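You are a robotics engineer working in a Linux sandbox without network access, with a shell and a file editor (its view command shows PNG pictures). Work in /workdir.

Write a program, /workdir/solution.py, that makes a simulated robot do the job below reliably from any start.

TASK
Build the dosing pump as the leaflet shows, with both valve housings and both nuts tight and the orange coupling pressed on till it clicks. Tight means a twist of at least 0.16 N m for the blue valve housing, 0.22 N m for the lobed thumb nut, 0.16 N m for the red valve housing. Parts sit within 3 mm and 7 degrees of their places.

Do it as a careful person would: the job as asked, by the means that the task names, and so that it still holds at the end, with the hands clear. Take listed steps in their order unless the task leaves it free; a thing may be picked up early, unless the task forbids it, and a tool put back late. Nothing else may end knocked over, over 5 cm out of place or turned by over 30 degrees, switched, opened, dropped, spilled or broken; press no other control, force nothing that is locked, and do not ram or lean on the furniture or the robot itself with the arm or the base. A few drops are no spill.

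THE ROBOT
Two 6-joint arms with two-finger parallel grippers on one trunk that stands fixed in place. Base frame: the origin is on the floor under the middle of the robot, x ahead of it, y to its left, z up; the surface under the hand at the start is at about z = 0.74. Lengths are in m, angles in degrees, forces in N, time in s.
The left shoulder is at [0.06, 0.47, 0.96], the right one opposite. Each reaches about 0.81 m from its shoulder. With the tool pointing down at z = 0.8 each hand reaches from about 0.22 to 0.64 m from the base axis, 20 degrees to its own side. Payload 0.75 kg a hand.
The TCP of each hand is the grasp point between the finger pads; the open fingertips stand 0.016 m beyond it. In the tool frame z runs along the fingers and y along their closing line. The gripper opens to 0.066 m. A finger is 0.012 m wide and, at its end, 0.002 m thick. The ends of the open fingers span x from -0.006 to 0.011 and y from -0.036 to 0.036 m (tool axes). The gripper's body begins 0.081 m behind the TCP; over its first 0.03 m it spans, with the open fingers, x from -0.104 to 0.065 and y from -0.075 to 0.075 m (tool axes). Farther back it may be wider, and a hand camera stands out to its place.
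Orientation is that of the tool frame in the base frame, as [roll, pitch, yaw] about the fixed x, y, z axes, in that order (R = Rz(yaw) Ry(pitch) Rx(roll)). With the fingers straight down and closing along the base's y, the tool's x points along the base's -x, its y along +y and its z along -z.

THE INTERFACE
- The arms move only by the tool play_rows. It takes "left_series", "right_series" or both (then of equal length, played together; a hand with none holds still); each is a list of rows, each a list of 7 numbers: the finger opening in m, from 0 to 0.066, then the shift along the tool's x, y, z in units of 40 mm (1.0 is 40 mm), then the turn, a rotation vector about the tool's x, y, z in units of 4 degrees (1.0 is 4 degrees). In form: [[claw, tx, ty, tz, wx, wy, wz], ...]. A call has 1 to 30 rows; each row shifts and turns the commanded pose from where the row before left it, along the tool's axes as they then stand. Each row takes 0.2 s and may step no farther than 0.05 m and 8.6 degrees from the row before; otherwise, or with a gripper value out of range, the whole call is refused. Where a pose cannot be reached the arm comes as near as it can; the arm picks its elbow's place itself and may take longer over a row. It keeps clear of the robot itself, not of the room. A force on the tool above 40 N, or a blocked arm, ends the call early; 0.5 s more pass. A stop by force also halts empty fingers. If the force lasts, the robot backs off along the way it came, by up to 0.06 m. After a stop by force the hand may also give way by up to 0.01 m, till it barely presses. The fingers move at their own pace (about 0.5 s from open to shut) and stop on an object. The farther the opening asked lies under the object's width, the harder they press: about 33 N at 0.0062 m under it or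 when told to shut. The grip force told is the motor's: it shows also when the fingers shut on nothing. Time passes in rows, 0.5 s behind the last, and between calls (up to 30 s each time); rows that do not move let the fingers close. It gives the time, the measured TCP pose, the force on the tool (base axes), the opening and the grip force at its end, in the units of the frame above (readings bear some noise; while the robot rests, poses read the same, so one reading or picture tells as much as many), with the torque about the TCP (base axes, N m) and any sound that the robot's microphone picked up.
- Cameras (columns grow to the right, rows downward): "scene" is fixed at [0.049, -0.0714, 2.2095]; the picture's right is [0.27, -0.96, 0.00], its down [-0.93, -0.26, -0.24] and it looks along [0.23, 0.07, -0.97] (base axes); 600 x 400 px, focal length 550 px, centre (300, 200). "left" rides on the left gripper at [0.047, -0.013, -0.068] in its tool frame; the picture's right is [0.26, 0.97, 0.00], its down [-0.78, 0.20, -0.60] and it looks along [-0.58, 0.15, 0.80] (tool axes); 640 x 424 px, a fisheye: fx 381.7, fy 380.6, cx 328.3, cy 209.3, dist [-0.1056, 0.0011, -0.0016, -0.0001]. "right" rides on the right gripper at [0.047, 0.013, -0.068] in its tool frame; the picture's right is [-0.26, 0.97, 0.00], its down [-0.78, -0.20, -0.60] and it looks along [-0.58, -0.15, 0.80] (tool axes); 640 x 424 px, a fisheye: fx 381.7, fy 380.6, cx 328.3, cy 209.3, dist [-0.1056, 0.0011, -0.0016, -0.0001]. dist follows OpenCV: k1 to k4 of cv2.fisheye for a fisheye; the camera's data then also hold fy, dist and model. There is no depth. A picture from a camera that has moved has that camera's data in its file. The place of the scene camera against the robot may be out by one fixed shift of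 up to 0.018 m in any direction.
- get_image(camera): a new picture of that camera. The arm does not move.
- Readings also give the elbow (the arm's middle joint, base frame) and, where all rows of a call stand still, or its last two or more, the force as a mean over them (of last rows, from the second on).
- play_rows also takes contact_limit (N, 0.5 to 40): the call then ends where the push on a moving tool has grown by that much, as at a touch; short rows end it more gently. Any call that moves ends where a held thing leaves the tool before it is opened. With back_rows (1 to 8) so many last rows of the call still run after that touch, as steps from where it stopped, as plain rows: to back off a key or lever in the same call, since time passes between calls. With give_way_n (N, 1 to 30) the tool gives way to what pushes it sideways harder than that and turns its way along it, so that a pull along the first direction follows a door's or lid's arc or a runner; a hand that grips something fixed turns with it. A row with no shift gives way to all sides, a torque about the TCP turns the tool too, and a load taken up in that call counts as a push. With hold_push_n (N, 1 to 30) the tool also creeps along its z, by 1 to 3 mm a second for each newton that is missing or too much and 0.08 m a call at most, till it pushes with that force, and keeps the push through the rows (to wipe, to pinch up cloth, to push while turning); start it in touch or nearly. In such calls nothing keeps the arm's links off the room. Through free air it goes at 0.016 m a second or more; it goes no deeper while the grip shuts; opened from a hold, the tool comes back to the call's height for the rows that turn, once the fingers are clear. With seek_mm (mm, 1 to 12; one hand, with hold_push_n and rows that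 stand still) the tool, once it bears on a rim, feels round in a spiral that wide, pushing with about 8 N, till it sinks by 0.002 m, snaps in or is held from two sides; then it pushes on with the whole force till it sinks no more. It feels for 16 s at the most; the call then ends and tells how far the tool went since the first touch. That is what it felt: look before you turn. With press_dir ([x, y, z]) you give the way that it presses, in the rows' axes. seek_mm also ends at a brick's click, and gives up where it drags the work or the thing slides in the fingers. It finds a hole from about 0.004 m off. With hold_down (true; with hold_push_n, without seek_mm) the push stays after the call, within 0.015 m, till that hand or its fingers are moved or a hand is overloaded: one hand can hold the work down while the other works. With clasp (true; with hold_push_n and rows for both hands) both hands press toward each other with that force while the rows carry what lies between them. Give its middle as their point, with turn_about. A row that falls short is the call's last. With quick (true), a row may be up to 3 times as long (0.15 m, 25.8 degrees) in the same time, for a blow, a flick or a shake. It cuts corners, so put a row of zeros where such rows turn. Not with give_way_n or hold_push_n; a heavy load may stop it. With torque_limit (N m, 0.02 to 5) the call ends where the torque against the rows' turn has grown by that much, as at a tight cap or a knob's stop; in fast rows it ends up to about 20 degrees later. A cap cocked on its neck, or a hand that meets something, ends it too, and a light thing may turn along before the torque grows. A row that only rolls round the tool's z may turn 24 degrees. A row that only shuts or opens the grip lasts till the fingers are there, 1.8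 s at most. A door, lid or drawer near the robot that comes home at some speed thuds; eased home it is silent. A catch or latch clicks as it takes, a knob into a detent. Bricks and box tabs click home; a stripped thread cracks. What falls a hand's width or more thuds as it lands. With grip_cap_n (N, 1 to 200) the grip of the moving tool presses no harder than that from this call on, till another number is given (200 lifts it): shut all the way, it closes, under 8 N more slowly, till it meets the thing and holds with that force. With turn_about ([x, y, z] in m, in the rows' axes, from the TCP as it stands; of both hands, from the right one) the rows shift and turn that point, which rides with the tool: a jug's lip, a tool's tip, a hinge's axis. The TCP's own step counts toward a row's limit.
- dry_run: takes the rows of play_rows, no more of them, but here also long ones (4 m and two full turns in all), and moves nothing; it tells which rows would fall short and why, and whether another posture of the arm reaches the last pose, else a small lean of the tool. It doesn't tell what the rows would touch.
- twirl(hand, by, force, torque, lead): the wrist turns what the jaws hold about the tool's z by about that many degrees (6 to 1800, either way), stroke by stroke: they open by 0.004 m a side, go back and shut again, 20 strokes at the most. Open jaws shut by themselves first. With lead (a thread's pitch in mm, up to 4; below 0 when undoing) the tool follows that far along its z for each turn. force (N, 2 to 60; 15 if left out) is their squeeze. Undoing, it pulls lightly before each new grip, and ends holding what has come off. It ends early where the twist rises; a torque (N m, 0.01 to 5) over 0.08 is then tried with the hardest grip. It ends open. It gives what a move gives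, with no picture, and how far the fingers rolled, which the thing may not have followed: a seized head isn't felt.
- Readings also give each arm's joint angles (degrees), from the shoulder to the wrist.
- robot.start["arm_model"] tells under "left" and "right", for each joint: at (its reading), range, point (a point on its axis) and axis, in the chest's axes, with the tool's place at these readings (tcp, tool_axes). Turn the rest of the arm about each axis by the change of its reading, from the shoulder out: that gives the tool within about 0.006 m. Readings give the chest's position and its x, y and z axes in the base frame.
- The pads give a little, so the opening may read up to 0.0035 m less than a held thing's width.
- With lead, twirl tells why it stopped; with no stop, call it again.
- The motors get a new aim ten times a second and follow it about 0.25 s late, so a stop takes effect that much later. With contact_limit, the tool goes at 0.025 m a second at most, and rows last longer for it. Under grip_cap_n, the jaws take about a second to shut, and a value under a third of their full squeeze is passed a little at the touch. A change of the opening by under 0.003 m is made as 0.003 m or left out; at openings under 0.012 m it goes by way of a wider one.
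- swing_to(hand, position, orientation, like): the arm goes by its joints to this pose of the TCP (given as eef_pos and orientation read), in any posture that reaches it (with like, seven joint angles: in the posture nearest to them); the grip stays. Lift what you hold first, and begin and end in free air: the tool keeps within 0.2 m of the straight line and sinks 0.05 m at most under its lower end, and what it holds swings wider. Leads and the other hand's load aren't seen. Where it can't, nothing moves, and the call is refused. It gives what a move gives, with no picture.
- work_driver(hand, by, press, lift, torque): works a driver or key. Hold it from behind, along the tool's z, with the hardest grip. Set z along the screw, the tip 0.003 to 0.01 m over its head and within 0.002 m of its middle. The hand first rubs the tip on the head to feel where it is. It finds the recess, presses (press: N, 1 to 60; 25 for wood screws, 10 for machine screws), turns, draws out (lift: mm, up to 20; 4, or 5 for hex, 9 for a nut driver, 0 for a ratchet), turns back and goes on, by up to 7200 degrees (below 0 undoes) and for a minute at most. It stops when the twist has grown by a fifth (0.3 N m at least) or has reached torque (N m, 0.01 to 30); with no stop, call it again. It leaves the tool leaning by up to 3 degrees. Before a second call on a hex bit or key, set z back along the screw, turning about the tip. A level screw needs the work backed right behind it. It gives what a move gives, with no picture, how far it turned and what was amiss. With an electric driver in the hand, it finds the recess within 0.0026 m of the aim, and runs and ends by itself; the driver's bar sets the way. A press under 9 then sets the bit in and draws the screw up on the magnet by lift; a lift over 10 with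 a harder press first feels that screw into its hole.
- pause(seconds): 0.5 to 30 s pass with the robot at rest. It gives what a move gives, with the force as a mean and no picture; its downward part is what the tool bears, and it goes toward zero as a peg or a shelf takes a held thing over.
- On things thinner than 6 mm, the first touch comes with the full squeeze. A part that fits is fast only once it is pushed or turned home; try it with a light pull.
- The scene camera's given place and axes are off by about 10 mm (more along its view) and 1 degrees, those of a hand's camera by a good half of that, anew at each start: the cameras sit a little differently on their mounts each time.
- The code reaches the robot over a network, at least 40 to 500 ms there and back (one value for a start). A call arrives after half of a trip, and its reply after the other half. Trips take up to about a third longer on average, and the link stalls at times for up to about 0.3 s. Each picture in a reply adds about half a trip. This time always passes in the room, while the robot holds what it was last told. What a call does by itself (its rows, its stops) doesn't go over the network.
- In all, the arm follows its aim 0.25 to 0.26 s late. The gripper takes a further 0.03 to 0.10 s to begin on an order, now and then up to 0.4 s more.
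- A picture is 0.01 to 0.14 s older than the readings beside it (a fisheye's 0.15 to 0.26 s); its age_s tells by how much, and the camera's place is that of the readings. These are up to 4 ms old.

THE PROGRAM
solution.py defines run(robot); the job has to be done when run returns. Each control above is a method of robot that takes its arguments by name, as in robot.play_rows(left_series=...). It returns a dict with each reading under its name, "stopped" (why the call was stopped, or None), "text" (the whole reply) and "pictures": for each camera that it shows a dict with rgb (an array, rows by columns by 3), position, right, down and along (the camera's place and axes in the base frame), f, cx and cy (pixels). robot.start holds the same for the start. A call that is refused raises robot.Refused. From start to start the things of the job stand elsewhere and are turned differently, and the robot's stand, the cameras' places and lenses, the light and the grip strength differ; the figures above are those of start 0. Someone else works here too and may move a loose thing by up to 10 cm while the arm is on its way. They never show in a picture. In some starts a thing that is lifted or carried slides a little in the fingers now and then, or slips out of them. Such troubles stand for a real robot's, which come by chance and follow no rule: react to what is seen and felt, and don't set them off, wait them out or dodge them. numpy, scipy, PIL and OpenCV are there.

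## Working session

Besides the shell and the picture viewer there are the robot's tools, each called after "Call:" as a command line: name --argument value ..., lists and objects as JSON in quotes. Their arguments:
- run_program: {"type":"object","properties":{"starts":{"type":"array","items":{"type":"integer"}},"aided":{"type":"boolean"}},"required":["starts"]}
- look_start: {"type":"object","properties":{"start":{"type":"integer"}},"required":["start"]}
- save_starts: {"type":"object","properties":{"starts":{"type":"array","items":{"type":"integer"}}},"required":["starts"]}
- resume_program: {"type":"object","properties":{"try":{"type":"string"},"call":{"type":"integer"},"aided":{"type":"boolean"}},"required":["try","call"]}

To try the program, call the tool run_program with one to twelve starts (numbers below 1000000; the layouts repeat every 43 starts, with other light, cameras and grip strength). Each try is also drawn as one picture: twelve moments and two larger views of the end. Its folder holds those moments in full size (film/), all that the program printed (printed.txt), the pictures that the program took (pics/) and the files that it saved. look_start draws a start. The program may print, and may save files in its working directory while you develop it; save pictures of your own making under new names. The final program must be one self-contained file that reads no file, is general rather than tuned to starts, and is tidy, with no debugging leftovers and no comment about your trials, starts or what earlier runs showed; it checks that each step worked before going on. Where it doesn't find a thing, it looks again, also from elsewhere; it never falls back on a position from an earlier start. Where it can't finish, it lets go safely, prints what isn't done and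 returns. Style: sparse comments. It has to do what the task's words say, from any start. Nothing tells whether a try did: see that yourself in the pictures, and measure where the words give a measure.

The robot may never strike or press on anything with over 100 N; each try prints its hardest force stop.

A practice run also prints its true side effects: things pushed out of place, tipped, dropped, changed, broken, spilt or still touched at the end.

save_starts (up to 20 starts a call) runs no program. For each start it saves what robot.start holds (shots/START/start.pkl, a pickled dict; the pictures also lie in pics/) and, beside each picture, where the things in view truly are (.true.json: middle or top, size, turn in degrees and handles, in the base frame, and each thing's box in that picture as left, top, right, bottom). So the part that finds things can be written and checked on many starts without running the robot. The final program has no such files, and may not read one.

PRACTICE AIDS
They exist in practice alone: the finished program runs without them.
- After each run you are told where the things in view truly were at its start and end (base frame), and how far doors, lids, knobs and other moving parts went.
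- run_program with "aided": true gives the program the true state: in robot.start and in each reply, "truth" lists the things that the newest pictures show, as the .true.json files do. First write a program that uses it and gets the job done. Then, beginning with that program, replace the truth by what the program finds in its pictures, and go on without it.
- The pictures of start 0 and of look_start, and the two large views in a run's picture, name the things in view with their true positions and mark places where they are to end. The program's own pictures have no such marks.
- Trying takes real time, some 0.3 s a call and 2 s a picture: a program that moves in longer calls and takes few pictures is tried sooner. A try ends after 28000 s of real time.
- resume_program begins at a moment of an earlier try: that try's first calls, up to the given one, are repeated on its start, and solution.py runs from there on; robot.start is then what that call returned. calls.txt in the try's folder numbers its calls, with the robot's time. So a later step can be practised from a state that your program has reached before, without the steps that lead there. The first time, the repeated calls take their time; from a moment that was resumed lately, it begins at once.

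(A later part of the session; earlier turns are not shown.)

```bash
cd /workdir; cat src/c_vision.py
```

```text
# ---------------------------------------------------------------- pictures

def against_mat(rgb):
    """Log redness, blueness and brightness, each relative to the green mat near by."""
    log = np.log(cv2.GaussianBlur(rgb.astype(np.float32), (0, 0), 0.8) + 8)
    full = np.dstack([log[..., 0] - log[..., 1], log[..., 2] - log[..., 1], log[..., 1]])
    small = full[::4, ::4]
    u, v, w = small.transpose(2, 0, 1)
    green = (u < -0.1) & (u > -0.6) & (v < 0.12) & (v > -0.4) & (w > 3.9) & (u + v < -0.2)
    if green.sum() < 50:
        return full - np.float32([-0.3, -0.07, 5.1])
    usual = np.median(small[green], 0)
    mat = cv2.erode(np.float32(green & (length(small[..., :2] - usual[:2]) < 0.07)), np.ones((3, 3)))[..., None]
    both = np.dstack([small * mat, mat])
    near, far = cv2.GaussianBlur(both, (0, 0), 5), cv2.GaussianBlur(both, (0, 0), 18)
    wide = (far[..., :3] + 1e-3 * usual) / (far[..., 3:] + 1e-3)
    local = (near[..., :3] + 0.02 * wide) / (near[..., 3:] + 0.02)
    return full - cv2.resize(np.float32(local), rgb.shape[1::-1])


def colours(rgb):
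    u, v, w = against_mat(rgb).transpose(2, 0, 1)
    warm, dark = (u > 0.15) & (v < -0.2), (w < -0.85) & (abs(u - 0.2) < 0.3) & (abs(v - 0.15) < 0.3)
    return {'mat': (np.hypot(u, v) < 0.075) & (w > -0.85),
            'red': (u > 0.7) & (v > -0.3),
            'orange': warm & (u > 0.65) & (v < -0.3),
            'yellow': warm & (u <= 0.65),
            'blue': (v > 0.36) & (u < 0.08),
            'teal': (u < -0.2) & (abs(v) < 0.2),
            'dark': dark,
            'pale': (u > 0.065) & (u < 0.5) & (v > -0.15) & (v < 0.33) & ~dark}


class View:
    """A hand camera's picture with the readings that go with it."""

    def __init__(self, arm, picture):
        self.arm, self.joints, self.opening = arm, arm.joints, arm.opening
        self.read = camera_frame(picture) @ inv(arm.mount)
        self.f = np.array([picture['f'], picture['fy']])
        self.centre = np.array([picture['cx'], picture['cy']])
        self.dist = np.r_[np.asarray(picture['dist'])[::-1], 1]
        self.rgb = picture['rgb']
        self.size = np.array(self.rgb.shape[1::-1])
        soft = cv2.GaussianBlur(self.rgb.astype(np.float32), (0, 0), 0.6)
        self.image = soft @ np.float32([[1 / 3, 1.8, 0], [1 / 3, -1.8, -1.8], [1 / 3, 0, 1.8]])
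        self.colour = colours(self.rgb)
        self.settle()

    def locate(self):
        self.tool = self.arm.true_pose(self.read, self.joints)
        self.pose = self.tool @ self.arm.camera()
        self.eye = self.pose[:3, 3]

    def moved(self, tool):
        """The view as it would be from another pose of the tool, to tell what would show."""
        other = copy(self)
        other.pose = tool @ self.arm.camera()
        other.eye = other.pose[:3, 3]
        return other

    def settle(self):
        """Takes over the arm's present calibration."""
        self.locate()
        hidden = np.zeros(self.rgb.shape[:2], np.uint8)
        for side in (1, -1):
            for piece in FINGER:
                self.paint(hidden, apply(self.tool, on_finger(piece, side, self.opening)), bent=True)
        grow = 7 if self.arm.calibrated else 41
        self.hidden = cv2.dilate(hidden, np.ones((grow, grow), np.uint8)) > 0
        self.hidden |= ~self.within(np.mgrid[:self.size[0], :self.size[1]].T, 2)

    def cover(self, bodies):
        for body in bodies:
            for prism in body.shape.prisms:
                P = apply(body.pose, prism.corners)
                if self.within(self.project(P)).any():
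                    self.paint(self.hidden.view(np.uint8), P, bent=len(P) == 8)

    def project(self, P):
        Q = (P - self.eye) @ self.pose[:3, :3]
        r = length(Q[..., :2]) + 1e-9
        angle = np.minimum(np.arctan2(r, Q[..., 2]), 1.45)
        return Q[..., :2] * (angle * np.polyval(self.dist, angle ** 2) / r)[..., None] * self.f + self.centre

    def ground(self, uv, z):
        m = (np.asarray(uv, float) - self.centre) / self.f
        angle = bent = length(m) + 1e-9
        for _ in range(8):
            angle = bent / np.polyval(self.dist, angle ** 2)
        ray = np.concatenate([m * (np.sin(angle) / bent)[..., None], np.cos(angle)[..., None]], -1)
        ray = ray @ self.pose[:3, :3].T
        return self.eye + ray * ((z - self.eye[2]) / np.minimum(ray[..., 2], -0.05))[..., None]

    def paint(self, mask, P, origin=(0, 0), bent=False):
        if bent:
            P = (P[:, None, None] + (P[:, None] - P[:, None, None]) * np.linspace(0, 0.5, 3)[:, None]).reshape(-1, 3)
        cv2.fillConvexPoly(mask, cv2.convexHull(np.int32((self.project(P) - origin) * 8)), 1, shift=3)

    def pick(self, mask, uv):
        i = np.clip(np.round(uv).astype(int), 0, self.size - 1)
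        return mask[i[..., 1], i[..., 0]]

    def within(self, uv, border=5):
        return ((uv > border) & (uv < self.size - border)).all(-1) & (length((uv - self.centre) / self.f) < 0.88)

    def scale(self, p):
        """Millimetres per pixel at a point."""
        return length(p - self.eye) / self.f[0]

    def shows(self, P, others=()):
        uv = self.project(P)
        seen = self.within(uv) & ~self.pick(self.hidden, uv)
        for body in others:
            to = body.middle - self.eye
            near = length(cross(unit(P - self.eye), to)) < np.hypot(body.shape.radius, body.shape.height / 2) + 2
            near &= seen
            if near.any():
                back = inv(body.pose)
                eye, Q = apply(back, self.eye), apply(back, P[near])
                seen[near] = ~body.shape.hides(eye, Q + 2.5 * unit(eye - Q), 0.7)
        return seen

    @cached_property
    def to_edges(self):
        """For each of eight directions, how far each pixel is from an edge that runs across it."""
        soft = cv2.GaussianBlur(self.image, (0, 0), 0.7)
        dx, dy = (cv2.Sobel(soft, -1, *order, scale=0.25) for order in ((1, 0), (0, 1)))
        ways = np.float32([(np.cos(a), np.sin(a)) for a in np.arange(8) * np.pi / 8])
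        slopes = np.array([length(c * dx + s * dy) for c, s in ways])
        least, out = np.maximum(0.85 * slopes.max(0), 8), []
        for slope, way in zip(slopes, ways):
            beside = np.maximum(*(ndimage.shift(slope, sign * way[::-1], order=1) for sign in (1, -1)))
            out.append(cv2.distanceTransform(np.uint8(slope < np.maximum(least, beside)), cv2.DIST_L2, 3))
        return np.array(out)

    def across(self, P, along):
        """The normals in the picture of lines through these points."""
        return unit(self.project(P + 0.1 * along) - self.project(P))[:, ::-1] * [1, -1]

    def nearness(self, uv, normal, width):
        """How near each pixel is to an edge with that normal; neutral where the view is blocked."""
        way = np.round(np.arctan2(normal[:, 1], normal[:, 0]) * 8 / np.pi).astype(int) % 8
        u, v = np.clip(np.round(uv).astype(int), 0, self.size - 1).transpose(2, 0, 1)
        return np.where(self.hidden[v, u], 0.3, np.exp(-0.5 * (self.to_edges[way, v, u] / width) ** 2))

    def seek_edges(self, P, along, reach):
        """For each point, the normal of its line in the picture, the nearest edge on it and its strength."""
        uv, normal = self.project(P), self.across(P, along)
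        tangent = normal[:, ::-1] * [-1, 1]
        t = np.arange(-reach - 1.5, reach + 1.51, 0.5)
        profile = 0
        for aside in (-0.8, 0, 0.8):
            p = np.float32((uv + aside * tangent)[:, None] + t[:, None] * normal[:, None])
            profile = profile + cv2.remap(self.image, p[..., 0], p[..., 1], cv2.INTER_LINEAR) / 3
        slope, t = length(profile[:, 4:] - profile[:, :-4]), t[3:-3]
        peak = (slope[:, 1:-1] >= slope[:, :-2]) & (slope[:, 1:-1] > slope[:, 2:])
        worth = np.sqrt(slope[:, 1:-1]) * peak * np.exp(-0.7 * (t / reach) ** 2)
        i, j = np.arange(len(P)), worth.argmax(1)
        a, b, c = slope[i, j], slope[i, j + 1], slope[i, j + 2]
        off = t[j] + np.clip(0.25 * (a - c) / np.minimum(a - 2 * b + c, -1e-6), -0.5, 0.5)
        return normal, uv + off[:, None] * normal, b * peak[i, j]


def camera_frame(picture):
    u, _, v = np.linalg.svd(np.array([picture['right'], picture['down'], picture['along']]).T)
    return frame(np.array(picture['position']) * 1000, u @ v)


class Sight:
    """The edges of one thing as found in one picture."""

    def __init__(self, view, pose, P, along, reach):
        self.view, self.expected = view, len(P)
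        self.P, self.along, self.normal, self.found = P, along, P[:, :2], P[:, :2]
        if len(P):
            normal, found, strength = view.seek_edges(apply(pose, P), along @ pose[:3, :3].T, reach)
            good = strength > 7
            self.P, self.along, self.normal, self.found = P[good], along[good], normal[good], found[good]
        self.weight = np.ones(len(self.P))

    @classmethod
    def of(cls, view, body, reach, others=()):
        P, along = body.shape.outline(apply(inv(body.pose), view.eye), 3 * view.scale(body.middle))
        seen = view.shows(apply(body.pose, P), [b for b in others if b is not body])
        return cls(view, body.pose, P[seen], along[seen], reach)

    def miss(self, pose):
        return ((self.view.project(apply(pose, self.P)) - self.found) * self.normal).sum(1)

    def reweigh(self, pose, width):
        self.weight = 1 / (1 + (self.miss(pose) / width) ** 2) ** 2

    def support(self, pose):
        return (abs(self.miss(pose)) < 1.0).sum() / max(self.expected, 30)

    def equations(self, pose):
        """Normal equations for a nudge of the thing."""
        P = apply(pose, self.P)
        uv = self.view.project(P + 0.05 * np.vstack([np.zeros(3), np.eye(3)])[:, None])
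        slope = ((uv[1:] - uv[0]) * self.normal).sum(-1).T / 0.05
        J = np.hstack([slope, cross(P - pose[:3, 3], slope)])
        weighted = J.T * self.weight
        return weighted @ J, -weighted @ ((uv[0] - self.found) * self.normal).sum(1)


class Traced:
    """A thing's outline just as one picture shows it, free of the model's small faults."""

    def __init__(self, view, body, others):
        sight, self.height = Sight.of(view, body, 3, others), body.shape.height
        miss = sight.miss(body.pose)
        across = at_height(sight.normal, 0) @ view.pose[:3, :3].T @ body.pose[:3, :3]
        sight.P = sight.P + across
        P = sight.P - across * (1 + miss / (sight.miss(body.pose) - miss))[:, None]
        self.P, self.along = P[abs(miss) < 2.5], sight.along[abs(miss) < 2.5]

    def outline(self, eye, step):
        return self.P, self.along


def scan(view, body, others, spins, slides, width):
    """The poses, out of so many turns and a grid of slides, in which the thing's outline best meets the edges."""
    P, along = body.shape.outline(apply(inv(body.pose), view.eye), 5 * view.scale(body.middle))
    P, along = apply(body.pose, P), along @ body.pose[:3, :3].T
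    seen = np.flatnonzero(view.shows(P, others))
    if len(seen) < 10:
        return []
    P, along, flat = P[seen[::len(seen) // 250 + 1]], along[seen[::len(seen) // 250 + 1]], slides.reshape(-1, 3)
    score = np.array([view.nearness(view.project(apply(spin, P) + flat[:, None]),
                                    view.across(apply(spin, P), along @ spin[:3, :3].T), width).mean(1) for spin in spins])
    score = score.reshape(len(spins), *slides.shape[:2])
    peaks = np.flatnonzero(score == ndimage.maximum_filter(score, (3, 5, 5)))
    return [shifted(spins[i // len(flat)] @ body.pose, flat[i % len(flat)])
            for i in peaks[np.argsort(-score.flat[peaks])][:5]]


def fit(views, body, doubt, others=(), reaches=(6, 3, 2), hinge=None):
    """Moves the body onto its edges; doubt says how far it may be off along and about the hinge's axes."""
    start, A = body.pose, np.eye(6)
    if hinge is not None:
        A[:3, 3:] = cross(np.eye(3), hinge[:3, 3] - start[:3, 3]).T
        A = np.kron(np.eye(2), hinge[:3, :3].T) @ A
    prior = A.T @ np.diag(1 / doubt ** 2) @ A
    for reach in reaches:
        sights = [Sight.of(view, body, reach, others) for view in views]
        for width in (reach, reach / 2, reach / 2.5):
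            H, b = prior.copy(), prior @ gap(body.pose, start)
            for sight in sights:
                sight.reweigh(body.pose, width)
                dH, db = sight.equations(body.pose)
                trust = 1 / (1 + len(sight.P) / 60)
                H, b = H + trust * dH, b + trust * db
            body.pose = nudged(body.pose, np.linalg.solve(H, b))
    return sights


def match(view, body, others, doubt, span, turns=(0,)):
    """Seeks the thing within span of its pose; tells how well its edges agree, how many do, and its pose."""
    others, scale = [b for b in others if b is not body], view.scale(body.middle)

    def settled(pose, reaches):
        probe = Body(body.kind, pose, body.shape)
        sight = fit([view], probe, doubt, others, reaches)[0]
        moved = gap(body.pose, probe.pose)
        cost = 0.003 * length(moved[:2]) + (body.kind == 'base') * abs(moved[5]) * 22 / np.sqrt(len(sight.P) + 1)
        return sight.support(probe.pose) - cost, len(sight.P), probe.pose

    step = max(2.5 * scale, span / 14)
    line = np.arange(-int(span / step), int(span / step) + 1) * step
    poses = scan(view, body, others, [swung(np.eye(4), body.middle, a) for a in turns],
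                 np.array([[(x, y, 0) for y in line] for x in line]), max(2.0, 0.6 * step / scale))
    best = max((settled(pose, (6, 4, 2.5)) for pose in [body.pose] + poses), key=front)
    steps = 1.4 * np.array([(1, 0, 0), (-1, 0, 0), (0, 1, 0), (0, -1, 0)])
    return max([best] + [settled(shifted(best[2], step), (3, 2.5)) for step in steps], key=front)


def track(view, body, others, hinge, most):
    """A held thing's pose: as before, unless the edges that tell two poses apart show that it slid or tipped."""
    P, along, tips = body.shape.P, body.shape.along, body.kind != 'ball'

    def settled(pose, doubt):
        probe = Body(body.kind, pose, body.shape)
        return fit([view], probe, np.array(doubt), others, (5, 3, 2.5), hinge)[0].support(probe.pose), probe.pose

    def edges(pose):
        Q = apply(pose, P)
        uv, normal = view.project(Q), view.across(Q, along @ pose[:3, :3].T)
        return uv, normal, view.shows(Q, others), view.nearness(uv[None], normal, 1.5)[0]

    def favour(pose):
        (uv, normal, seen, near), (uv1, _, seen1, near1) = edges(stay), edges(pose)
        telling = seen & seen1 & (abs(((uv1 - uv) * normal).sum(1)) > 2.5)
        return (near1 - near)[telling].sum() / (telling.sum() + 20)

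    support, stay = settled(body.pose, [0.2, 0.3, 0.4, 0.003, 0.01, 0.003])
    spins = [hinge @ frame(R=rot_y(tip * DEG)) @ inv(hinge) for tip in (range(-24, 25, 2) if tips else [0])]
    poses = scan(view, body, others, spins, np.arange(4, -most, -1.0)[:, None, None] * UP, 2.5)
    found = [settled(pose, [0.4, 0.3, 2, 0.004, 0.05 if tips else 0.004, 0.004]) for pose in poses]
    return max([(0.24, support, stay)] + [(favour(pose), s, pose) for s, pose in found if s > support], key=front)
```

```bash
cd /workdir; cat src/d_arm.py
```

```text
# ---------------------------------------------------------------- arms

UPPER_ARM, FOREARM, HAND = np.array([59.55, 0, 300.0]), 300.0, 200.0
JOINT_LOW = np.array([-170, -95, 20, -150, 12, -168]) * DEG
JOINT_HIGH = np.array([170, 67.5, 165, 150, 122, 168]) * DEG
FRICTION = np.array([0.12, 1.0, 0.4, 0.1, 0.2, 0.15]) * DEG
STIR = np.array([0.05, 0.1, 0.13, 0.2, 0.15, 0.2]) * DEG
# How far the camera's mount, the joints' zeros and the arm's foot may be off.
ARM_DOUBT = np.r_[spread(7, 0.5), np.array([0.6, 0.6, 0.6, 1.5, 1.5, 3]) * DEG, spread(5, 0.5)]
OPEN = 66.0
# The joints' stiffness in N mm per radian, and that of the whole arm against an upward push in N per mm.
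JOINT_SPRING, STIFFNESS = np.array([140, 200, 300, 100, 160, 100]) * 1e3, 0.7


class Arm:
    def __init__(self, robot, name):
        self.robot, self.name = robot, name
        self.side = 1 if name == 'left' else -1
        start = robot.start
        self.shoulder = (np.array(start['arm_model'][name]['point'][1]) + start['chest position']) * 1000
        self.error, self.calibrated, self.mount = np.zeros(18), False, None
        self.lag, self.trace = np.zeros(6), []
        self.asked, self.held, self.grasp, self.first_grasp, self.traced = OPEN, None, None, None, None
        self.note(start)

    def note(self, reply):
        self.reply = reply
        axes = Rotation.from_euler('xyz', reply[self.name + '_orientation'], degrees=True).as_matrix()
        self.read = frame(np.array(reply[self.name + '_eef_pos']) * 1000, axes)
        signs = np.array([-self.side, 1, 1, -self.side, 1, -self.side])
        self.joints = np.array(reply[self.name + '_joint angles'])[[0, 1, 3, 4, 5, 6]] * signs * DEG
        fine = self.motor_joints(self.read)
        if fine is not None and abs(fine - self.joints).max() < 0.3 * DEG:
            self.joints = fine
        self.opening = reply[self.name + '_grip_width'] * 1000
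        self.force, self.moment = np.array(reply[self.name + '_wrist_force']), np.array(reply[self.name + '_moment'])
        return reply

    @property
    def pose(self):
        return self.true_pose(self.read, self.joints)

    @property
    def azimuth(self):
        return wrap(heading(self.pose[:, 1]) - np.pi / 2)

    @property
    def tilt(self):
        along = rot_z(-self.azimuth) @ self.pose[:3, 2]
        return np.arctan2(along[0], -along[2])

    # Kinematics: motor_ is what the readings say, true_ has the calibration applied.

    def chain(self, q):
        turret = rot_z(q[0])
        forearm = turret @ rot_y(q[1] + q[2])
        rolled = forearm @ rot_z(q[3])
        tool = rolled @ rot_y(q[4]) @ rot_z(q[5])
        elbow = self.shoulder + turret @ rot_y(q[1]) @ UPPER_ARM
        wrist = elbow + FOREARM * forearm[:, 2]
        points = np.array([self.shoulder, self.shoulder, elbow, wrist, wrist, wrist])
        axes = np.array([UP, turret[:, 1], turret[:, 1], forearm[:, 2], rolled[:, 1], tool[:, 2]])
        return frame(wrist + HAND * tool[:, 2], tool), points, axes

    def motor_pose(self, q):
        return self.chain(q)[0]

    def motor_joints(self, T):
        w = T[:3, 3] - HAND * T[:3, 2] - self.shoulder
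        upper, kink = length(UPPER_ARM), np.arctan2(UPPER_ARM[0], UPPER_ARM[2])
        c = (w @ w - upper ** 2 - FOREARM ** 2) / (2 * upper * FOREARM)
        if abs(c) > 1:
            return None
        bend = np.arccos(c)
        lift = np.arctan2(length(w[:2]), w[2]) - np.arctan2(FOREARM * np.sin(bend), upper + FOREARM * c)
        M = (rot_z(heading(w)) @ rot_y(lift + bend)).T @ T[:3, :3]
        return np.array([heading(w), lift - kink, bend + kink, heading(M[:, 2]), lean(M), np.arctan2(M[2, 1], -M[2, 0])])

    def jacobian(self, q, point):
        _, points, axes = self.chain(q)
        return np.hstack([cross(axes, point - points), axes]).T

    def foot(self):
        return nudged(frame(self.shoulder), self.error[12:]) @ frame(-self.shoulder)

    def camera(self):
        return nudged(self.mount, self.error[:6])

    def true_at(self, q):
        return self.foot() @ self.motor_pose(q + self.error[6:12])

    def true_pose(self, read, q):
        return self.true_at(q) @ inv(self.motor_pose(q)) @ read

    def camera_slopes(self, view):
        """How the camera of this view moves with each of the errors."""
        error, slopes = self.error, []
        for step in np.eye(18) * 1e-4:
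            self.error = error + step
            slopes.append(gap(view.pose, self.true_pose(view.read, view.joints) @ self.camera()) / 1e-4)
        self.error = error
        return np.array(slopes).T

    def solve(self, T):
        """The joint readings at which the tool truly is at T, or None."""
        q = self.motor_joints(inv(self.foot()) @ T)
        if q is None:
            return None
        q = q - self.error[6:12]
        return q if (q > JOINT_LOW).all() and (q < JOINT_HIGH).all() else None

    # Motion. A joint moves only once its command leads it by its friction; lag is that lead.

    def band(self, q):
        reach = length((self.motor_pose(q)[:3, 3] - self.shoulder)[:2])
        return FRICTION * np.r_[1, np.clip(0.25 + reach / 620, 0.6, 1.25), 1, 1, 1, 1]

    def series(self, poses):
        steps = [inv(A) @ B for A, B in zip(poses, poses[1:])]
        return {self.name + '_series': [
            [self.asked / 1000, *(s[:3, 3] / 40).tolist(), *(rotvec(s[:3, :3]) / DEG / 4).tolist()] for s in steps]}

    def rows(self, poses, **options):
        for i in range(0, len(poses) - 1, 30):
            self.note(self.robot.play_rows(**self.series(poses[i:i + 31]), **options))
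            if self.reply['stopped'] or 'out of reach' in self.reply['text']:
                return False
        return True

    def allows(self, path):
        """Whether the robot would follow these joint readings without meeting itself."""
        path = np.array([self.joints, *path])
        along = np.r_[0, np.cumsum(abs(np.diff(path, axis=0)).max(1) + 1e-6)]
        poses = [self.motor_pose(np.array([np.interp(s, along, q) for q in path.T])) for s in np.linspace(0, along[-1], 31)]
        try:
            return 'fall short' not in self.robot.dry_run(**self.series(poses))['text']
        except self.robot.Refused:
            return False

    def command(self, aims, speed=40.0, rest=0, **options):
        """Takes the command through these joint angles, speed mm a row at the most."""
        last = self.joints + self.lag
        poses = [self.motor_pose(last)]
        for aim in aims:
            count = 1
            while True:
                part = [self.motor_pose(q) for q in np.linspace(last, aim, count + 1)]
                steps = np.array([gap(A, B) for A, B in zip(part, part[1:])])
                excess = max(length(steps[:, :3]).max() / speed, length(steps[:, 3:]).max() / (8.4 * DEG))
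                if excess <= 1:
                    break
                count = int(count * excess) + 1
            poses += part[1:]
            last = aim
        done = self.rows(poses + poses[-1:] * rest, **options)
        self.lag = (last - self.joints) * done
        return done

    def settle_lag(self, before):
        """A joint that has moved since then is led by just its friction."""
        moved, band = self.joints - before, self.band(self.joints)
        stirred = abs(moved) > STIR * np.where(moved * self.lag < 0, 4, 1)
        self.lag = np.where(stirred, np.sign(moved) * band, np.clip(self.lag, -1.3 * band, 1.3 * band))

    def drive(self, path, free=True, **options):
        """Runs through these joint readings."""
        aims, lag, last = [], self.lag, self.joints
        for q in path:
            lag = np.where(abs(q - last) > 0.1 * DEG, np.sign(q - last) * self.band(q), lag)
            aims.append(q + lag)
            last = q
        done = self.command(aims, **options)
        if done and free:
            self.lag = lag
        return done

    def step(self, miss, point, sink):
        """One small move: down by sink with the whole arm, and by miss mostly with the wrist."""
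        care = np.r_[1, 1, 0.5, np.ones(3) * 0.5 / DEG]
        effort = np.array([0.7, 4, 3, 0.2, 0.2, 0.1]) / DEG / (1 + abs(sink))
        A = self.jacobian(self.joints, point) * care[:, None]
        fall = np.linalg.solve(A.T @ A + np.eye(6) * (0.03 / DEG) ** 2, A[2] * care[2] * -sink)
        move = fall + np.linalg.solve(A.T @ A + np.diag(effort ** 2), A.T @ (miss * care))
        if move[1] * fall[1] < 0:
            move[1] = 0
        way = np.sign(np.r_[move[0], fall[1], move[2:]])
        slack = np.maximum(0.7 * self.band(self.joints) - way * self.lag, 0)
        slack *= np.r_[0.5, 1, 0.7, 0.5, 0.5, 0.5] * np.minimum(abs(move) / (0.1 * DEG) + np.eye(6)[1], 1)
        before = self.joints
        done = self.command([self.joints + self.lag + move + way * slack], speed=12)
        self.settle_lag(before)
        return done

    def approach(self, goal, point, within=1.2):
        """Comes down onto the goal in shrinking steps, minding most the point given in the tool's axes."""
        lowest, pushed, waited = np.inf, 0.0, 0
        for _ in range(30):
            here = self.pose
            miss = np.r_[apply(goal, point) - apply(here, point), gap(here, goal)[3:]]
            aside, above = length(miss[:2]), -miss[2]
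            self.trace.append(np.r_[miss[:3], miss[3:] / DEG].round(1))
            if above < -4:
                self.rise(6 - above)
                lowest = np.inf
                continue
            astray = aside > within * (1 + waited / 4) or length(miss[3:]) > 2 * DEG
            if above < 0.7 and not astray:
                return True
            if above < lowest - 0.5:
                lowest, pushed = above, 0.0
            if pushed > (7 if self.held else 16) or aside > 40 or waited > 5:
                break
            sink = min(0.55 * above + 0.5, 30)
            if astray:
                sink = max(min(sink, 0.7 * above - 0.5 * aside), 0.05)
                waited += sink < 1
            pushed += sink
            if not self.step(0.7 * miss * [1, 1, 0, 1, 1, 1], apply(here, point), sink):
                break
        return False

    def rise(self, height):
        top = shifted(self.pose, height * UP)
        for _ in range(10):
            miss = gap(self.pose, top)
            if miss[2] < 4 or not self.step(0.6 * miss * [1, 1, 0, 1, 1, 1], self.pose[:3, 3], -min(miss[2], 35)):
                return

    def swing(self, centre, angle, **options):
        """Turns the tool about the upright through centre."""
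        path = [self.solve(swung(self.pose, centre, a)) for a in np.linspace(0, angle, int(abs(angle) / (8 * DEG)) + 2)[1:]]
        if any(q is None for q in path):
            raise Trouble('a turn is out of reach')
        return self.drive(path, free=self.asked > 0, **options)

    def tow(self, shift):
        """Drags what the fingers hold along the bench, then takes the pull off."""
        goal = shifted(self.pose, shift)
        for _ in range(20):
            miss = gap(self.pose, goal)
            aim = self.solve(nudged(self.pose, miss * min(0.6, 8 / length(miss[:3]))))
            if length(miss[:2]) < 4 or aim is None or not self.command([aim + self.lag], speed=6):
                break
        self.command([self.joints])

    def down(self):
        return (self.pose[:3, :3].T @ -UP).tolist()

    def press(self, force, rows=3, **options):
        """Lets the robot push straight down by feel."""
        before = self.joints
        self.rows([np.eye(4)] * (rows + 1), hold_push_n=force, press_dir=self.down(), **options)
        self.settle_lag(before)
        if 'now the measured one' in self.reply['text']:
            self.lag = np.zeros(6)

    def bear(self, force, point):
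        """Pushes hard and straight down with a point of the tool: each joint is led as far as its load asks."""
        missing = (self.force - force * UP) * [0.6, 0.6, 1]
        lead = self.jacobian(self.joints, apply(self.read, point))[:3].T @ missing / JOINT_SPRING
        return self.command([self.joints + self.lag + lead], speed=12, rest=3)

    def relax(self):
        """Takes the push off, so that the hand does not drop when it lets go."""
        ease = 0.5 * self.band(self.joints) * np.eye(6)[1]
        excess = np.clip((self.force[2] - 3) / STIFFNESS, 0, 30)
        aim, lag = self.motor_joints(shifted(self.motor_pose(self.joints + self.lag), excess * UP)), self.lag
        if aim is not None:
            self.command([aim - ease])
            self.lag = lag - ease

    def grip(self, opening, rows=1, **options):
        self.asked = float(np.clip(opening, 0, OPEN))
        before = self.joints
        self.rows([np.eye(4)] * (rows + 1), **options)
        self.lag = self.lag + before - self.joints

    def hold(self, body, tool):
        """Notes how the thing sits in the tool; the fingers centre what they grip from outside."""
        self.held, self.grasp = body, inv(tool) @ body.pose
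        if body.kind != 'seal':
            aside = apply(self.grasp, GRIPS[body.kind][1] * UP)[1]
            self.grasp[1, 3] += np.clip(aside, -0.5, 0.5) - aside

    def look(self):
        time.sleep(0.35)
        picture = self.robot.get_image(camera=self.name)['pictures'][self.name]
        if self.mount is None:
            self.mount = inv(self.read) @ camera_frame(picture)
        view = View(self, picture)
        if self.held:
            self.held.pose = view.tool @ self.grasp
        return view

    def home(self):
        return np.array([self.side * 15, -18, 112, 0, 86, 0]) * DEG

    def survey_poses(self, variant=0):
        """Views over this arm's half of the bench, with the wrist turned many ways."""
        dx, dy, turn = ((0, 0, 0), (-45, 40, 35), (25, -45, -30))[variant % 3]
        for x, y, z, azimuth, tilt, roll in (
                (240, 400, 975, 15, -14, 0), (250, 520, 975, 20, -12, 0), (430, 520, 975, -35, 0, 15), (500, 330, 975, 10, 12, -15),
                (450, 170, 975, -25, 15, 12), (390, 60, 965, -60, 5, -10), (270, 90, 975, 5, -12, 0),
                (300, 190, 975, -100, -5, 15), (330, 330, 975, -70, -15, -15), (400, 230, 965, 55, -5, 10)):
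            axes = pointing(self.side * (azimuth + turn) * DEG, tilt * DEG) @ rot([self.side * roll * DEG, 0, 0])
            T = frame((x + dx, self.side * (y + dy), z), axes)
            if self.solve(T) is not None:
                yield T
```

```bash
cd /workdir; cat src/e_find.py src/f_room.py
```

```text
# ---------------------------------------------------------------- finding things

# kind: how many there are, their colour
STOCK = {'cage': (2, 'teal'), 'coupling': (1, 'orange'), 'sleeve': (1, 'yellow'), 'spacer': (2, 'yellow'),
         'nut': (2, 'dark'), 'seal': (1, 'blue'), 'blue': (1, 'blue'), 'red': (1, 'red'), 'base': (1, 'pale'),
         'yoke': (1, 'pale'), 'gland': (1, 'pale'), 'piston': (1, 'pale'), 'barrel': (1, 'pale'),
         'seat': (2, 'pale'), 'ball': (2, 'pale')}
NAMES = {kind: kind + ' housing' * (kind in ('blue', 'red')) for kind in STOCK}
LANDMARKS = ('cage', 'coupling', 'sleeve', 'spacer', 'nut', 'seal', 'gland', 'seat')
FLAT = np.array([15, 15, 0.01, 1e-4, 1e-4, 0.3])


def standing(p, yaw=0.0):
    return frame((p[0], p[1], TABLE), rot_z(yaw))


def lying(kind, p, yaw):
    shape, axes = SHAPES[kind], rot_z(yaw) @ rot_y(np.pi / 2)
    return frame(np.array([p[0], p[1], TABLE + shape.radius]) - axes[:, 2] * shape.prisms[0].z1 / 2, axes)


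class Patch:
    """How well a thing's silhouette agrees with the colours of one picture."""

    def __init__(self, view, body):
        self.share = self.score = self.weight = self.clear = self.own = 0.0
        self.gone = False
        uv = view.project(apply(body.pose, body.shape.corners))
        if not view.within(view.project(body.middle), -30):
            return
        band = int(np.clip(4 / view.scale(body.middle), 3, 12))
        origin = np.int32(uv.min(0)) - band - 2
        size = np.int32(uv.max(0)) + band + 3 - origin
        shape = np.zeros(size[::-1], np.uint8)
        prisms = body.shape.prisms[:1] if body.kind in ('red', 'base') else body.shape.prisms
        for prism in prisms:
            view.paint(shape, apply(body.pose, prism.corners), origin, bent=len(prism.poly) == 4)
        if body.kind == 'seal':
            holes = [np.zeros_like(shape) for _ in range(2)]
            for hole, z in zip(holes, (1, body.shape.height - 1)):
                view.paint(hole, apply(body.pose, body.shape.marks[0] * [1, 1, 0] + z * UP), origin)
            shape &= 1 - (holes[0] & holes[1])
        around = cv2.dilate(shape, cv2.getStructuringElement(cv2.MORPH_ELLIPSE, (2 * band + 1,) * 2)) > shape
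        open_, own, mat = (crop(m, origin, size) for m in
                           (~view.hidden, view.colour[STOCK[body.kind][1]], view.colour['mat']))
        inside, around = (shape > 0) & open_, around & open_
        if inside.sum() < 15 or around.sum() < 15:
            return
        self.share, self.clear, self.own = inside.sum() / shape.sum(), mat[around].mean(), own[inside].mean()
        self.score = (self.own + 1 - mat[inside].mean()) / 2 - own[around].mean() - 0.3 * (1 - self.clear)
        self.gone = min(self.share, self.clear, mat[inside].mean()) > 0.93 and view.scale(body.middle) < 0.9
        self.weight = self.share ** 2 / view.scale(body.middle) if self.share > 0.4 else 0.0


def crop(mask, origin, size):
    out = np.zeros(size[::-1], bool)
    low, high = np.maximum(origin, 0), np.minimum(origin + size, mask.shape[::-1])
    if (high > low).all():
        out[low[1] - origin[1]:high[1] - origin[1], low[0] - origin[0]:high[0] - origin[0]] = \
            mask[low[1]:high[1], low[0]:high[0]]
    return out


def agreement(views, body):
    """The silhouette's score over the pictures, minding most those in which nothing is in the way."""
    patches = [Patch(view, body) for view in views]
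    weight = np.array([p.weight * (0.15 + p.clear) for p in patches])
    return weight @ [p.score for p in patches] / (weight.sum() + 0.05)


def climb(views, body, steps):
    """Slides and turns the thing on the bench to where its silhouette agrees best."""
    views = sorted(views, key=lambda view: -Patch(view, body).weight)[:5]
    moves = [np.eye(6)[0], np.eye(6)[1]]
    if body.kind in ('base', 'yoke', 'red'):
        moves.append(np.eye(6)[5] / body.shape.radius)
    best = agreement(views, body)
    for step in steps:
        for _ in range(8):
            before = best
            for move in moves:
                for sign in (1, -1):
                    middle = frame(body.middle)
                    trial = Body(body.kind, nudged(middle, sign * step * move) @ inv(middle) @ body.pose)
                    score = agreement(views, trial)
                    if score > best:
                        best, body.pose = score, trial.pose
                        break
            if best == before:
                break
    return best


def guesses(view, kind):
    """Places where a patch of the picture might be a thing of this kind, with their scores."""
    shape = SHAPES[kind]
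    mask = cv2.morphologyEx(np.uint8(view.colour[STOCK[kind][1]] & ~view.hidden), cv2.MORPH_CLOSE, np.ones((3, 3)))
    out = []
    for contour in cv2.findContours(mask, cv2.RETR_LIST, cv2.CHAIN_APPROX_NONE)[0]:
        moments = cv2.moments(contour)
        if moments['m00'] < 25 or cv2.contourArea(contour, True) > 0:
            continue
        z = TABLE + {'base': 20, 'red': 21, 'piston': 40}.get(kind, shape.height / 2)
        p = view.ground(np.array([moments['m10'], moments['m01']]) / moments['m00'], z)
        area = moments['m00'] * view.scale(p) ** 2 / shape.area
        if not (185 < p[0] < 850 and abs(p[1]) < 750 and 0.25 < area < 3):
            continue
        rim = view.ground(contour[:, 0], z)[:, :2]
        if kind in ('base', 'yoke'):
            centre, sides, angle = cv2.minAreaRect(np.float32(rim))
            yaw = wrap(2 * (angle * DEG + (sides[0] > sides[1]) * np.pi / 2)) / 2
            poses = [standing(centre, yaw)] + [standing(p, yaw * DEG) for yaw in range(-75, 91, 15)]
        elif kind == 'red':
            poses = [standing(p)] + [lying(kind, p, yaw * DEG) for yaw in range(0, 180, 15)]
        elif kind == 'piston':
            foot = view.ground(contour[:, 0], TABLE)
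            near = foot[length(foot - view.eye).argmin()]
            poses = [standing(near + shape.radius * unit((near - view.eye) * [1, 1, 0]))]
        else:
            poses = [standing(p)]
        body = max((Body(kind, pose) for pose in poses), key=lambda b: Patch(view, b).score)
        patch = Patch(view, body)
        if patch.score > 0.15 and patch.clear > 0.3:
            out.append((patch, body))
    return out


def apart(a, b):
    """Whether two things on the bench leave each other room."""
    for one, other in ((a, b), (b, a)):
        prism = one.shape.prisms[0]
        p = apply(inv(one.pose), other.middle)
        if lean(one.pose) < 0.5 and (prism.normal @ p[:2] - prism.offset).max() < 8:
            return False
    return length((a.middle - b.middle)[:2]) > 20


def search(views, kinds, known=()):
    """The things of these kinds that the pictures show, best first."""
    found = []
    for kind in kinds:
        tried = []
        for patch, body in sorted((g for view in views for g in guesses(view, kind)), key=lambda g: -g[0].score):
            if len(tried) > 12 or any(length(body.middle - p) < 6 for p in tried):
                continue
            tried.append(body.middle)
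            if all(apart(body, other) for other in known) and agreement(views, body) > 0.1:
                climb(views, body, (8, 3, 1) if kind in ('base', 'yoke', 'piston') else (2, 1))
                tried.append(body.middle)
                found.append((agreement(views, body), body))
    chosen = []
    for score, body in sorted(found, key=lambda f: -f[0]):
        body.score = score
        others = list(known) + chosen
        if (score > 0.3 and body.middle[0] > 185 and sum(b.kind == body.kind for b in others) < STOCK[body.kind][0]
                and all(apart(body, other) for other in others)):
            chosen.append(body)
    return chosen


# ---------------------------------------------------------------- calibration

def landmarks(views):
    """Things seen in several pictures, each with its edges there; needs no calibration."""
    groups = []
    seen = [(patch.score, view, body) for view in views for kind in LANDMARKS for patch, body in guesses(view, kind)
            if patch.score > 0.55 and patch.share > 0.9]
    taken = []
    for _, view, body in sorted(seen, key=lambda s: -s[0]):
        if any(view is v and not apart(body, b) for v, b in taken):
            continue
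        taken.append((view, body))
        sight = fit([view], body, FLAT)[0]
        for first, sights in groups:
            if first.kind == body.kind and length(first.middle - body.middle) < 35:
                sights.append(sight)
                break
        else:
            groups.append((body, [sight]))
    return [group for group in groups if len(group[1]) > 1]


def adjust(arms, groups, widths):
    """Finds the arms' errors and the things' places that agree best with the edges seen."""
    views = list({id(s.view): s.view for _, sights in groups for s in sights}.values())
    for width in widths:
        size = 18 * len(arms) + 6 * len(groups) + 6 * len(views)
        prior = np.r_[np.tile(ARM_DOUBT, len(arms)), np.tile(FLAT * [9, 9, 1, 1, 1, 1], len(groups)),
                      np.tile(spread(0.25, 0.06), len(views))] ** -2
        H, b = np.diag(prior), np.zeros(size)
        b[:18 * len(arms)] = -np.concatenate([arm.error for arm in arms]) * prior[:18 * len(arms)]
        slopes = [view.arm.camera_slopes(view) for view in views]
        for k, (body, sights) in enumerate(groups):
            for sight in sights:
                sight.reweigh(body.pose, width)
                dH, db = sight.equations(body.pose)
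                v, a = views.index(sight.view), arms.index(sight.view.arm)
                lever = -np.eye(6)
                lever[:3, 3:] = cross(np.eye(3), sight.view.eye - body.pose[:3, 3]).T
                J = np.hstack([lever @ slopes[v], np.eye(6), lever])
                at = np.r_[18 * a + np.arange(18), 18 * len(arms) + 6 * k + np.arange(6),
                           size - 6 * len(views) + 6 * v + np.arange(6)]
                trust = 2 / np.sqrt(len(sight.P) / 8 + 1)
                H[np.ix_(at, at)] += trust * J.T @ dH @ J
                b[at] += trust * J.T @ db
        x = np.linalg.solve(H, b)
        for a, arm in enumerate(arms):
            arm.error = arm.error + x[18 * a:18 * a + 18]
        for k, (body, _) in enumerate(groups):
            body.pose = nudged(body.pose, x[18 * len(arms) + 6 * k:][:6])
        for view in views:
            view.locate()


def calibrate(arms, views):
    """Works out the arms' errors from the pictures; tells the things that they show."""
    if not arms[0].calibrated:
        adjust(arms, landmarks(views), (40, 20, 10, 6, 4, 2, 1.5))
    for arm in arms:
        arm.calibrated = True
    for reaches in ((6, 4), (3, 2)):
        for view in views:
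            view.settle()
        found = search(views, list(STOCK))
        for reach in reaches:
            groups = [(b, [Sight.of(v, b, reach, found) for v in views if v.within(v.project(b.middle), -60)])
                      for b in found if b.kind not in ('red', 'ball', 'nut')]
            adjust(arms, [(b, [s for s in sights if len(s.P) > 8]) for b, sights in groups], (reach, reach / 2))
    return found


# ---------------------------------------------------------------- room for the hand

CELL, CORNER, CELLS = 2.0, np.array([60.0, -780.0]), (430, 780)
PLATFORM = np.array([176.0, 0, 832.0])
MARGINS = (1, 3, 5, 8, 12, 18)


def block(xs, ys, zs, step=6.0):
    grid = np.meshgrid(*[np.linspace(a, b, int((b - a) / step) + 2) for a, b in (xs, ys, zs)])
    P = np.stack(grid, -1).reshape(-1, 3)
    return P[((P == P.min(0)) | (P == P.max(0))).any(1)]


PAD_CORNERS = np.array([[-6, 0, 16], [11, 0, 16]])
HAND_POINTS = np.vstack([block((-37, 30), (-75, 75), (-111, -81)), block((-104, -37), (-20, 20), (-111, -86)),
                         block((30, 65), (-25, 25), (-105, -70)), block((-42, 42), (-45, 45), (-220, -111), 9)])
FINGER_POINTS = np.vstack([(piece[:4] + (piece[4:8] - piece[:4]) * t).T @ [(1 - a) * (1 - b), (1 - a) * b, a * (1 - b), a * b]
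                           for piece in (FINGER[0], FINGER[1][[0, 1, 2, 3, 8, 9, 10, 11]], FINGER[1][8:])
                           for t in np.linspace(0, 1, 13)
                           for a in np.linspace(0, 1, 7) for b in np.linspace(0, 1, 3)] + [PAD_CORNERS])


def hand_points(opening):
    return np.vstack([HAND_POINTS, on_finger(FINGER_POINTS, 1, opening), on_finger(FINGER_POINTS, -1, opening)])


def cell(P):
    i = ((P[..., :2] - CORNER) / CELL + 0.5).astype(int)
    return np.clip(i[..., 0], 0, CELLS[0] - 1), np.clip(i[..., 1], 0, CELLS[1] - 1)


def disc(radius):
    return cv2.getStructuringElement(cv2.MORPH_ELLIPSE, (2 * int(round(radius / CELL)) + 1,) * 2)


def stamp(heights, body):
    for prism in body.shape.prisms:
        P = apply(body.pose, prism.corners)
        mask = np.zeros(CELLS, np.uint8)
        cv2.fillConvexPoly(mask, cv2.convexHull(np.int32((P[:, :2] - CORNER)[:, ::-1] / CELL * 8)), 1, shift=3)
        heights[mask > 0] = np.maximum(heights[mask > 0], P[:, 2].max())


def bare_mat(views):
    P = np.dstack([*(np.mgrid[:CELLS[0], :CELLS[1]] * CELL + CORNER[:, None, None]), np.full(CELLS, TABLE)])
    seen, bare = np.zeros(CELLS), np.zeros(CELLS)
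    for view in views:
        uv = view.project(P)
        clear = view.within(uv) & ~view.pick(view.hidden, uv)
        seen += clear
        bare += clear & view.pick(view.colour['mat'], uv)
    return (bare > 0) & (bare >= 0.2 * seen)


def clutter(mat, bodies):
    """Heights for what covers the mat besides the parts: low for small things, a steep wall for large ones."""
    parts = np.zeros(CELLS, np.float32)
    for body in bodies:
        stamp(parts, body)
    on_bench = np.maximum.accumulate(cv2.morphologyEx(np.uint8(mat), cv2.MORPH_OPEN, disc(8)), 0) > 0
    covered = np.uint8(on_bench & ~mat & (cv2.dilate(parts, disc(8)) == 0))
    wall = cv2.distanceTransform(cv2.morphologyEx(covered, cv2.MORPH_OPEN, disc(30)), cv2.DIST_L2, 5) * CELL
    ground = np.float32(TABLE + np.minimum(4 * wall, 260) + 6 * cv2.morphologyEx(covered, cv2.MORPH_OPEN, disc(4)))
    ground[~on_bench] = TABLE - 1
    ground[:cell(PLATFORM)[0]] = PLATFORM[2]
    return ground


class Room:
    """A height map of all that stands on the bench, widened by each of the margins."""

    def __init__(self, ground, bodies):
        heights = ground.copy()
        for body in bodies:
            stamp(heights, body)
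        self.maps = [cv2.dilate(heights, disc(margin)) for margin in MARGINS]

    def clearance(self, T, points):
        """The widest margin that the hand keeps; close to the fingertips less is asked for underneath."""
        P = apply(T, points)
        at, leeway = cell(P), 0.25 * (16 - points[:, 2])
        kept = 0
        for margin, heights in zip(MARGINS, self.maps):
            if (P[:, 2] - heights[at] < np.minimum(margin, leeway)).any():
                break
            kept = margin
        return kept

    def meets(self, bodies):
        """Whether any of these things would stand on, or close by, something in the room."""
        heights = np.zeros(CELLS, np.float32)
        for body in bodies:
            stamp(heights, body)
        return (self.maps[2][heights > 0] > TABLE).any()

    def passable(self, arm, path, points):
        for a, b in zip(path, path[1:]):
            for q in np.linspace(a, b, int(abs(b - a).max() / (1.5 * DEG)) + 2):
                P = apply(arm.true_at(q), points)
                if (P[:, 2] < self.maps[-2][cell(P)] + 14).any():
                    return False
        return True

    def rising(self, arm, T, points):
        """Joint readings above T, step by step; at the end of its reach the hand leans as it rises."""
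        out, axis = [], rot_z(heading(T[:3, 3] - arm.shoulder))[:, 1]
        for _ in range(12):
            for angle in (0, -4, 4, -8, 8, -12):
                above = frame(T[:3, 3] + 20 * UP, rot(angle * DEG * axis) @ T[:3, :3])
                q = arm.solve(above)
                if q is not None and (angle == 0 or self.clearance(above, points) > 3):
                    break
            else:
                break
            T = above
            out.append(q)
        return out

    def route(self, arm, goal, points):
        """Joint readings that lead up, across and down onto the goal."""
        end = arm.solve(goal)
        if end is None:
            raise Trouble('a place is out of reach')
        up, down = ([q] + self.rising(arm, T, points) for q, T in ((arm.joints, arm.pose), (end, goal)))
        home, choices = arm.home(), []
        for i in range(len(up)):
            for j in range(len(down)):
                if self.passable(arm, [up[i]] * 2, points) and self.passable(arm, [down[j]] * 2, points):
                    choices.append((i, j))
        for pull in (0, 0.25, 0.5, 1):
            for i, j in sorted(choices, key=lambda c: sum(c) + 0.1 * abs(c[0] - c[1]))[::2]:
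                drawn = [q + pull * (home - q) * [0, 1, 1, 0, 0, 0] for q in (up[i], down[j])] if pull else []
                path = up[1:i + 1][::-2][::-1] + drawn + down[j:0:-2] + [end]
                if self.passable(arm, [up[i], *drawn, down[j]], points):
                    if arm.allows(path):
                        return path
                    break
        raise Trouble('no free way for the hand')
```

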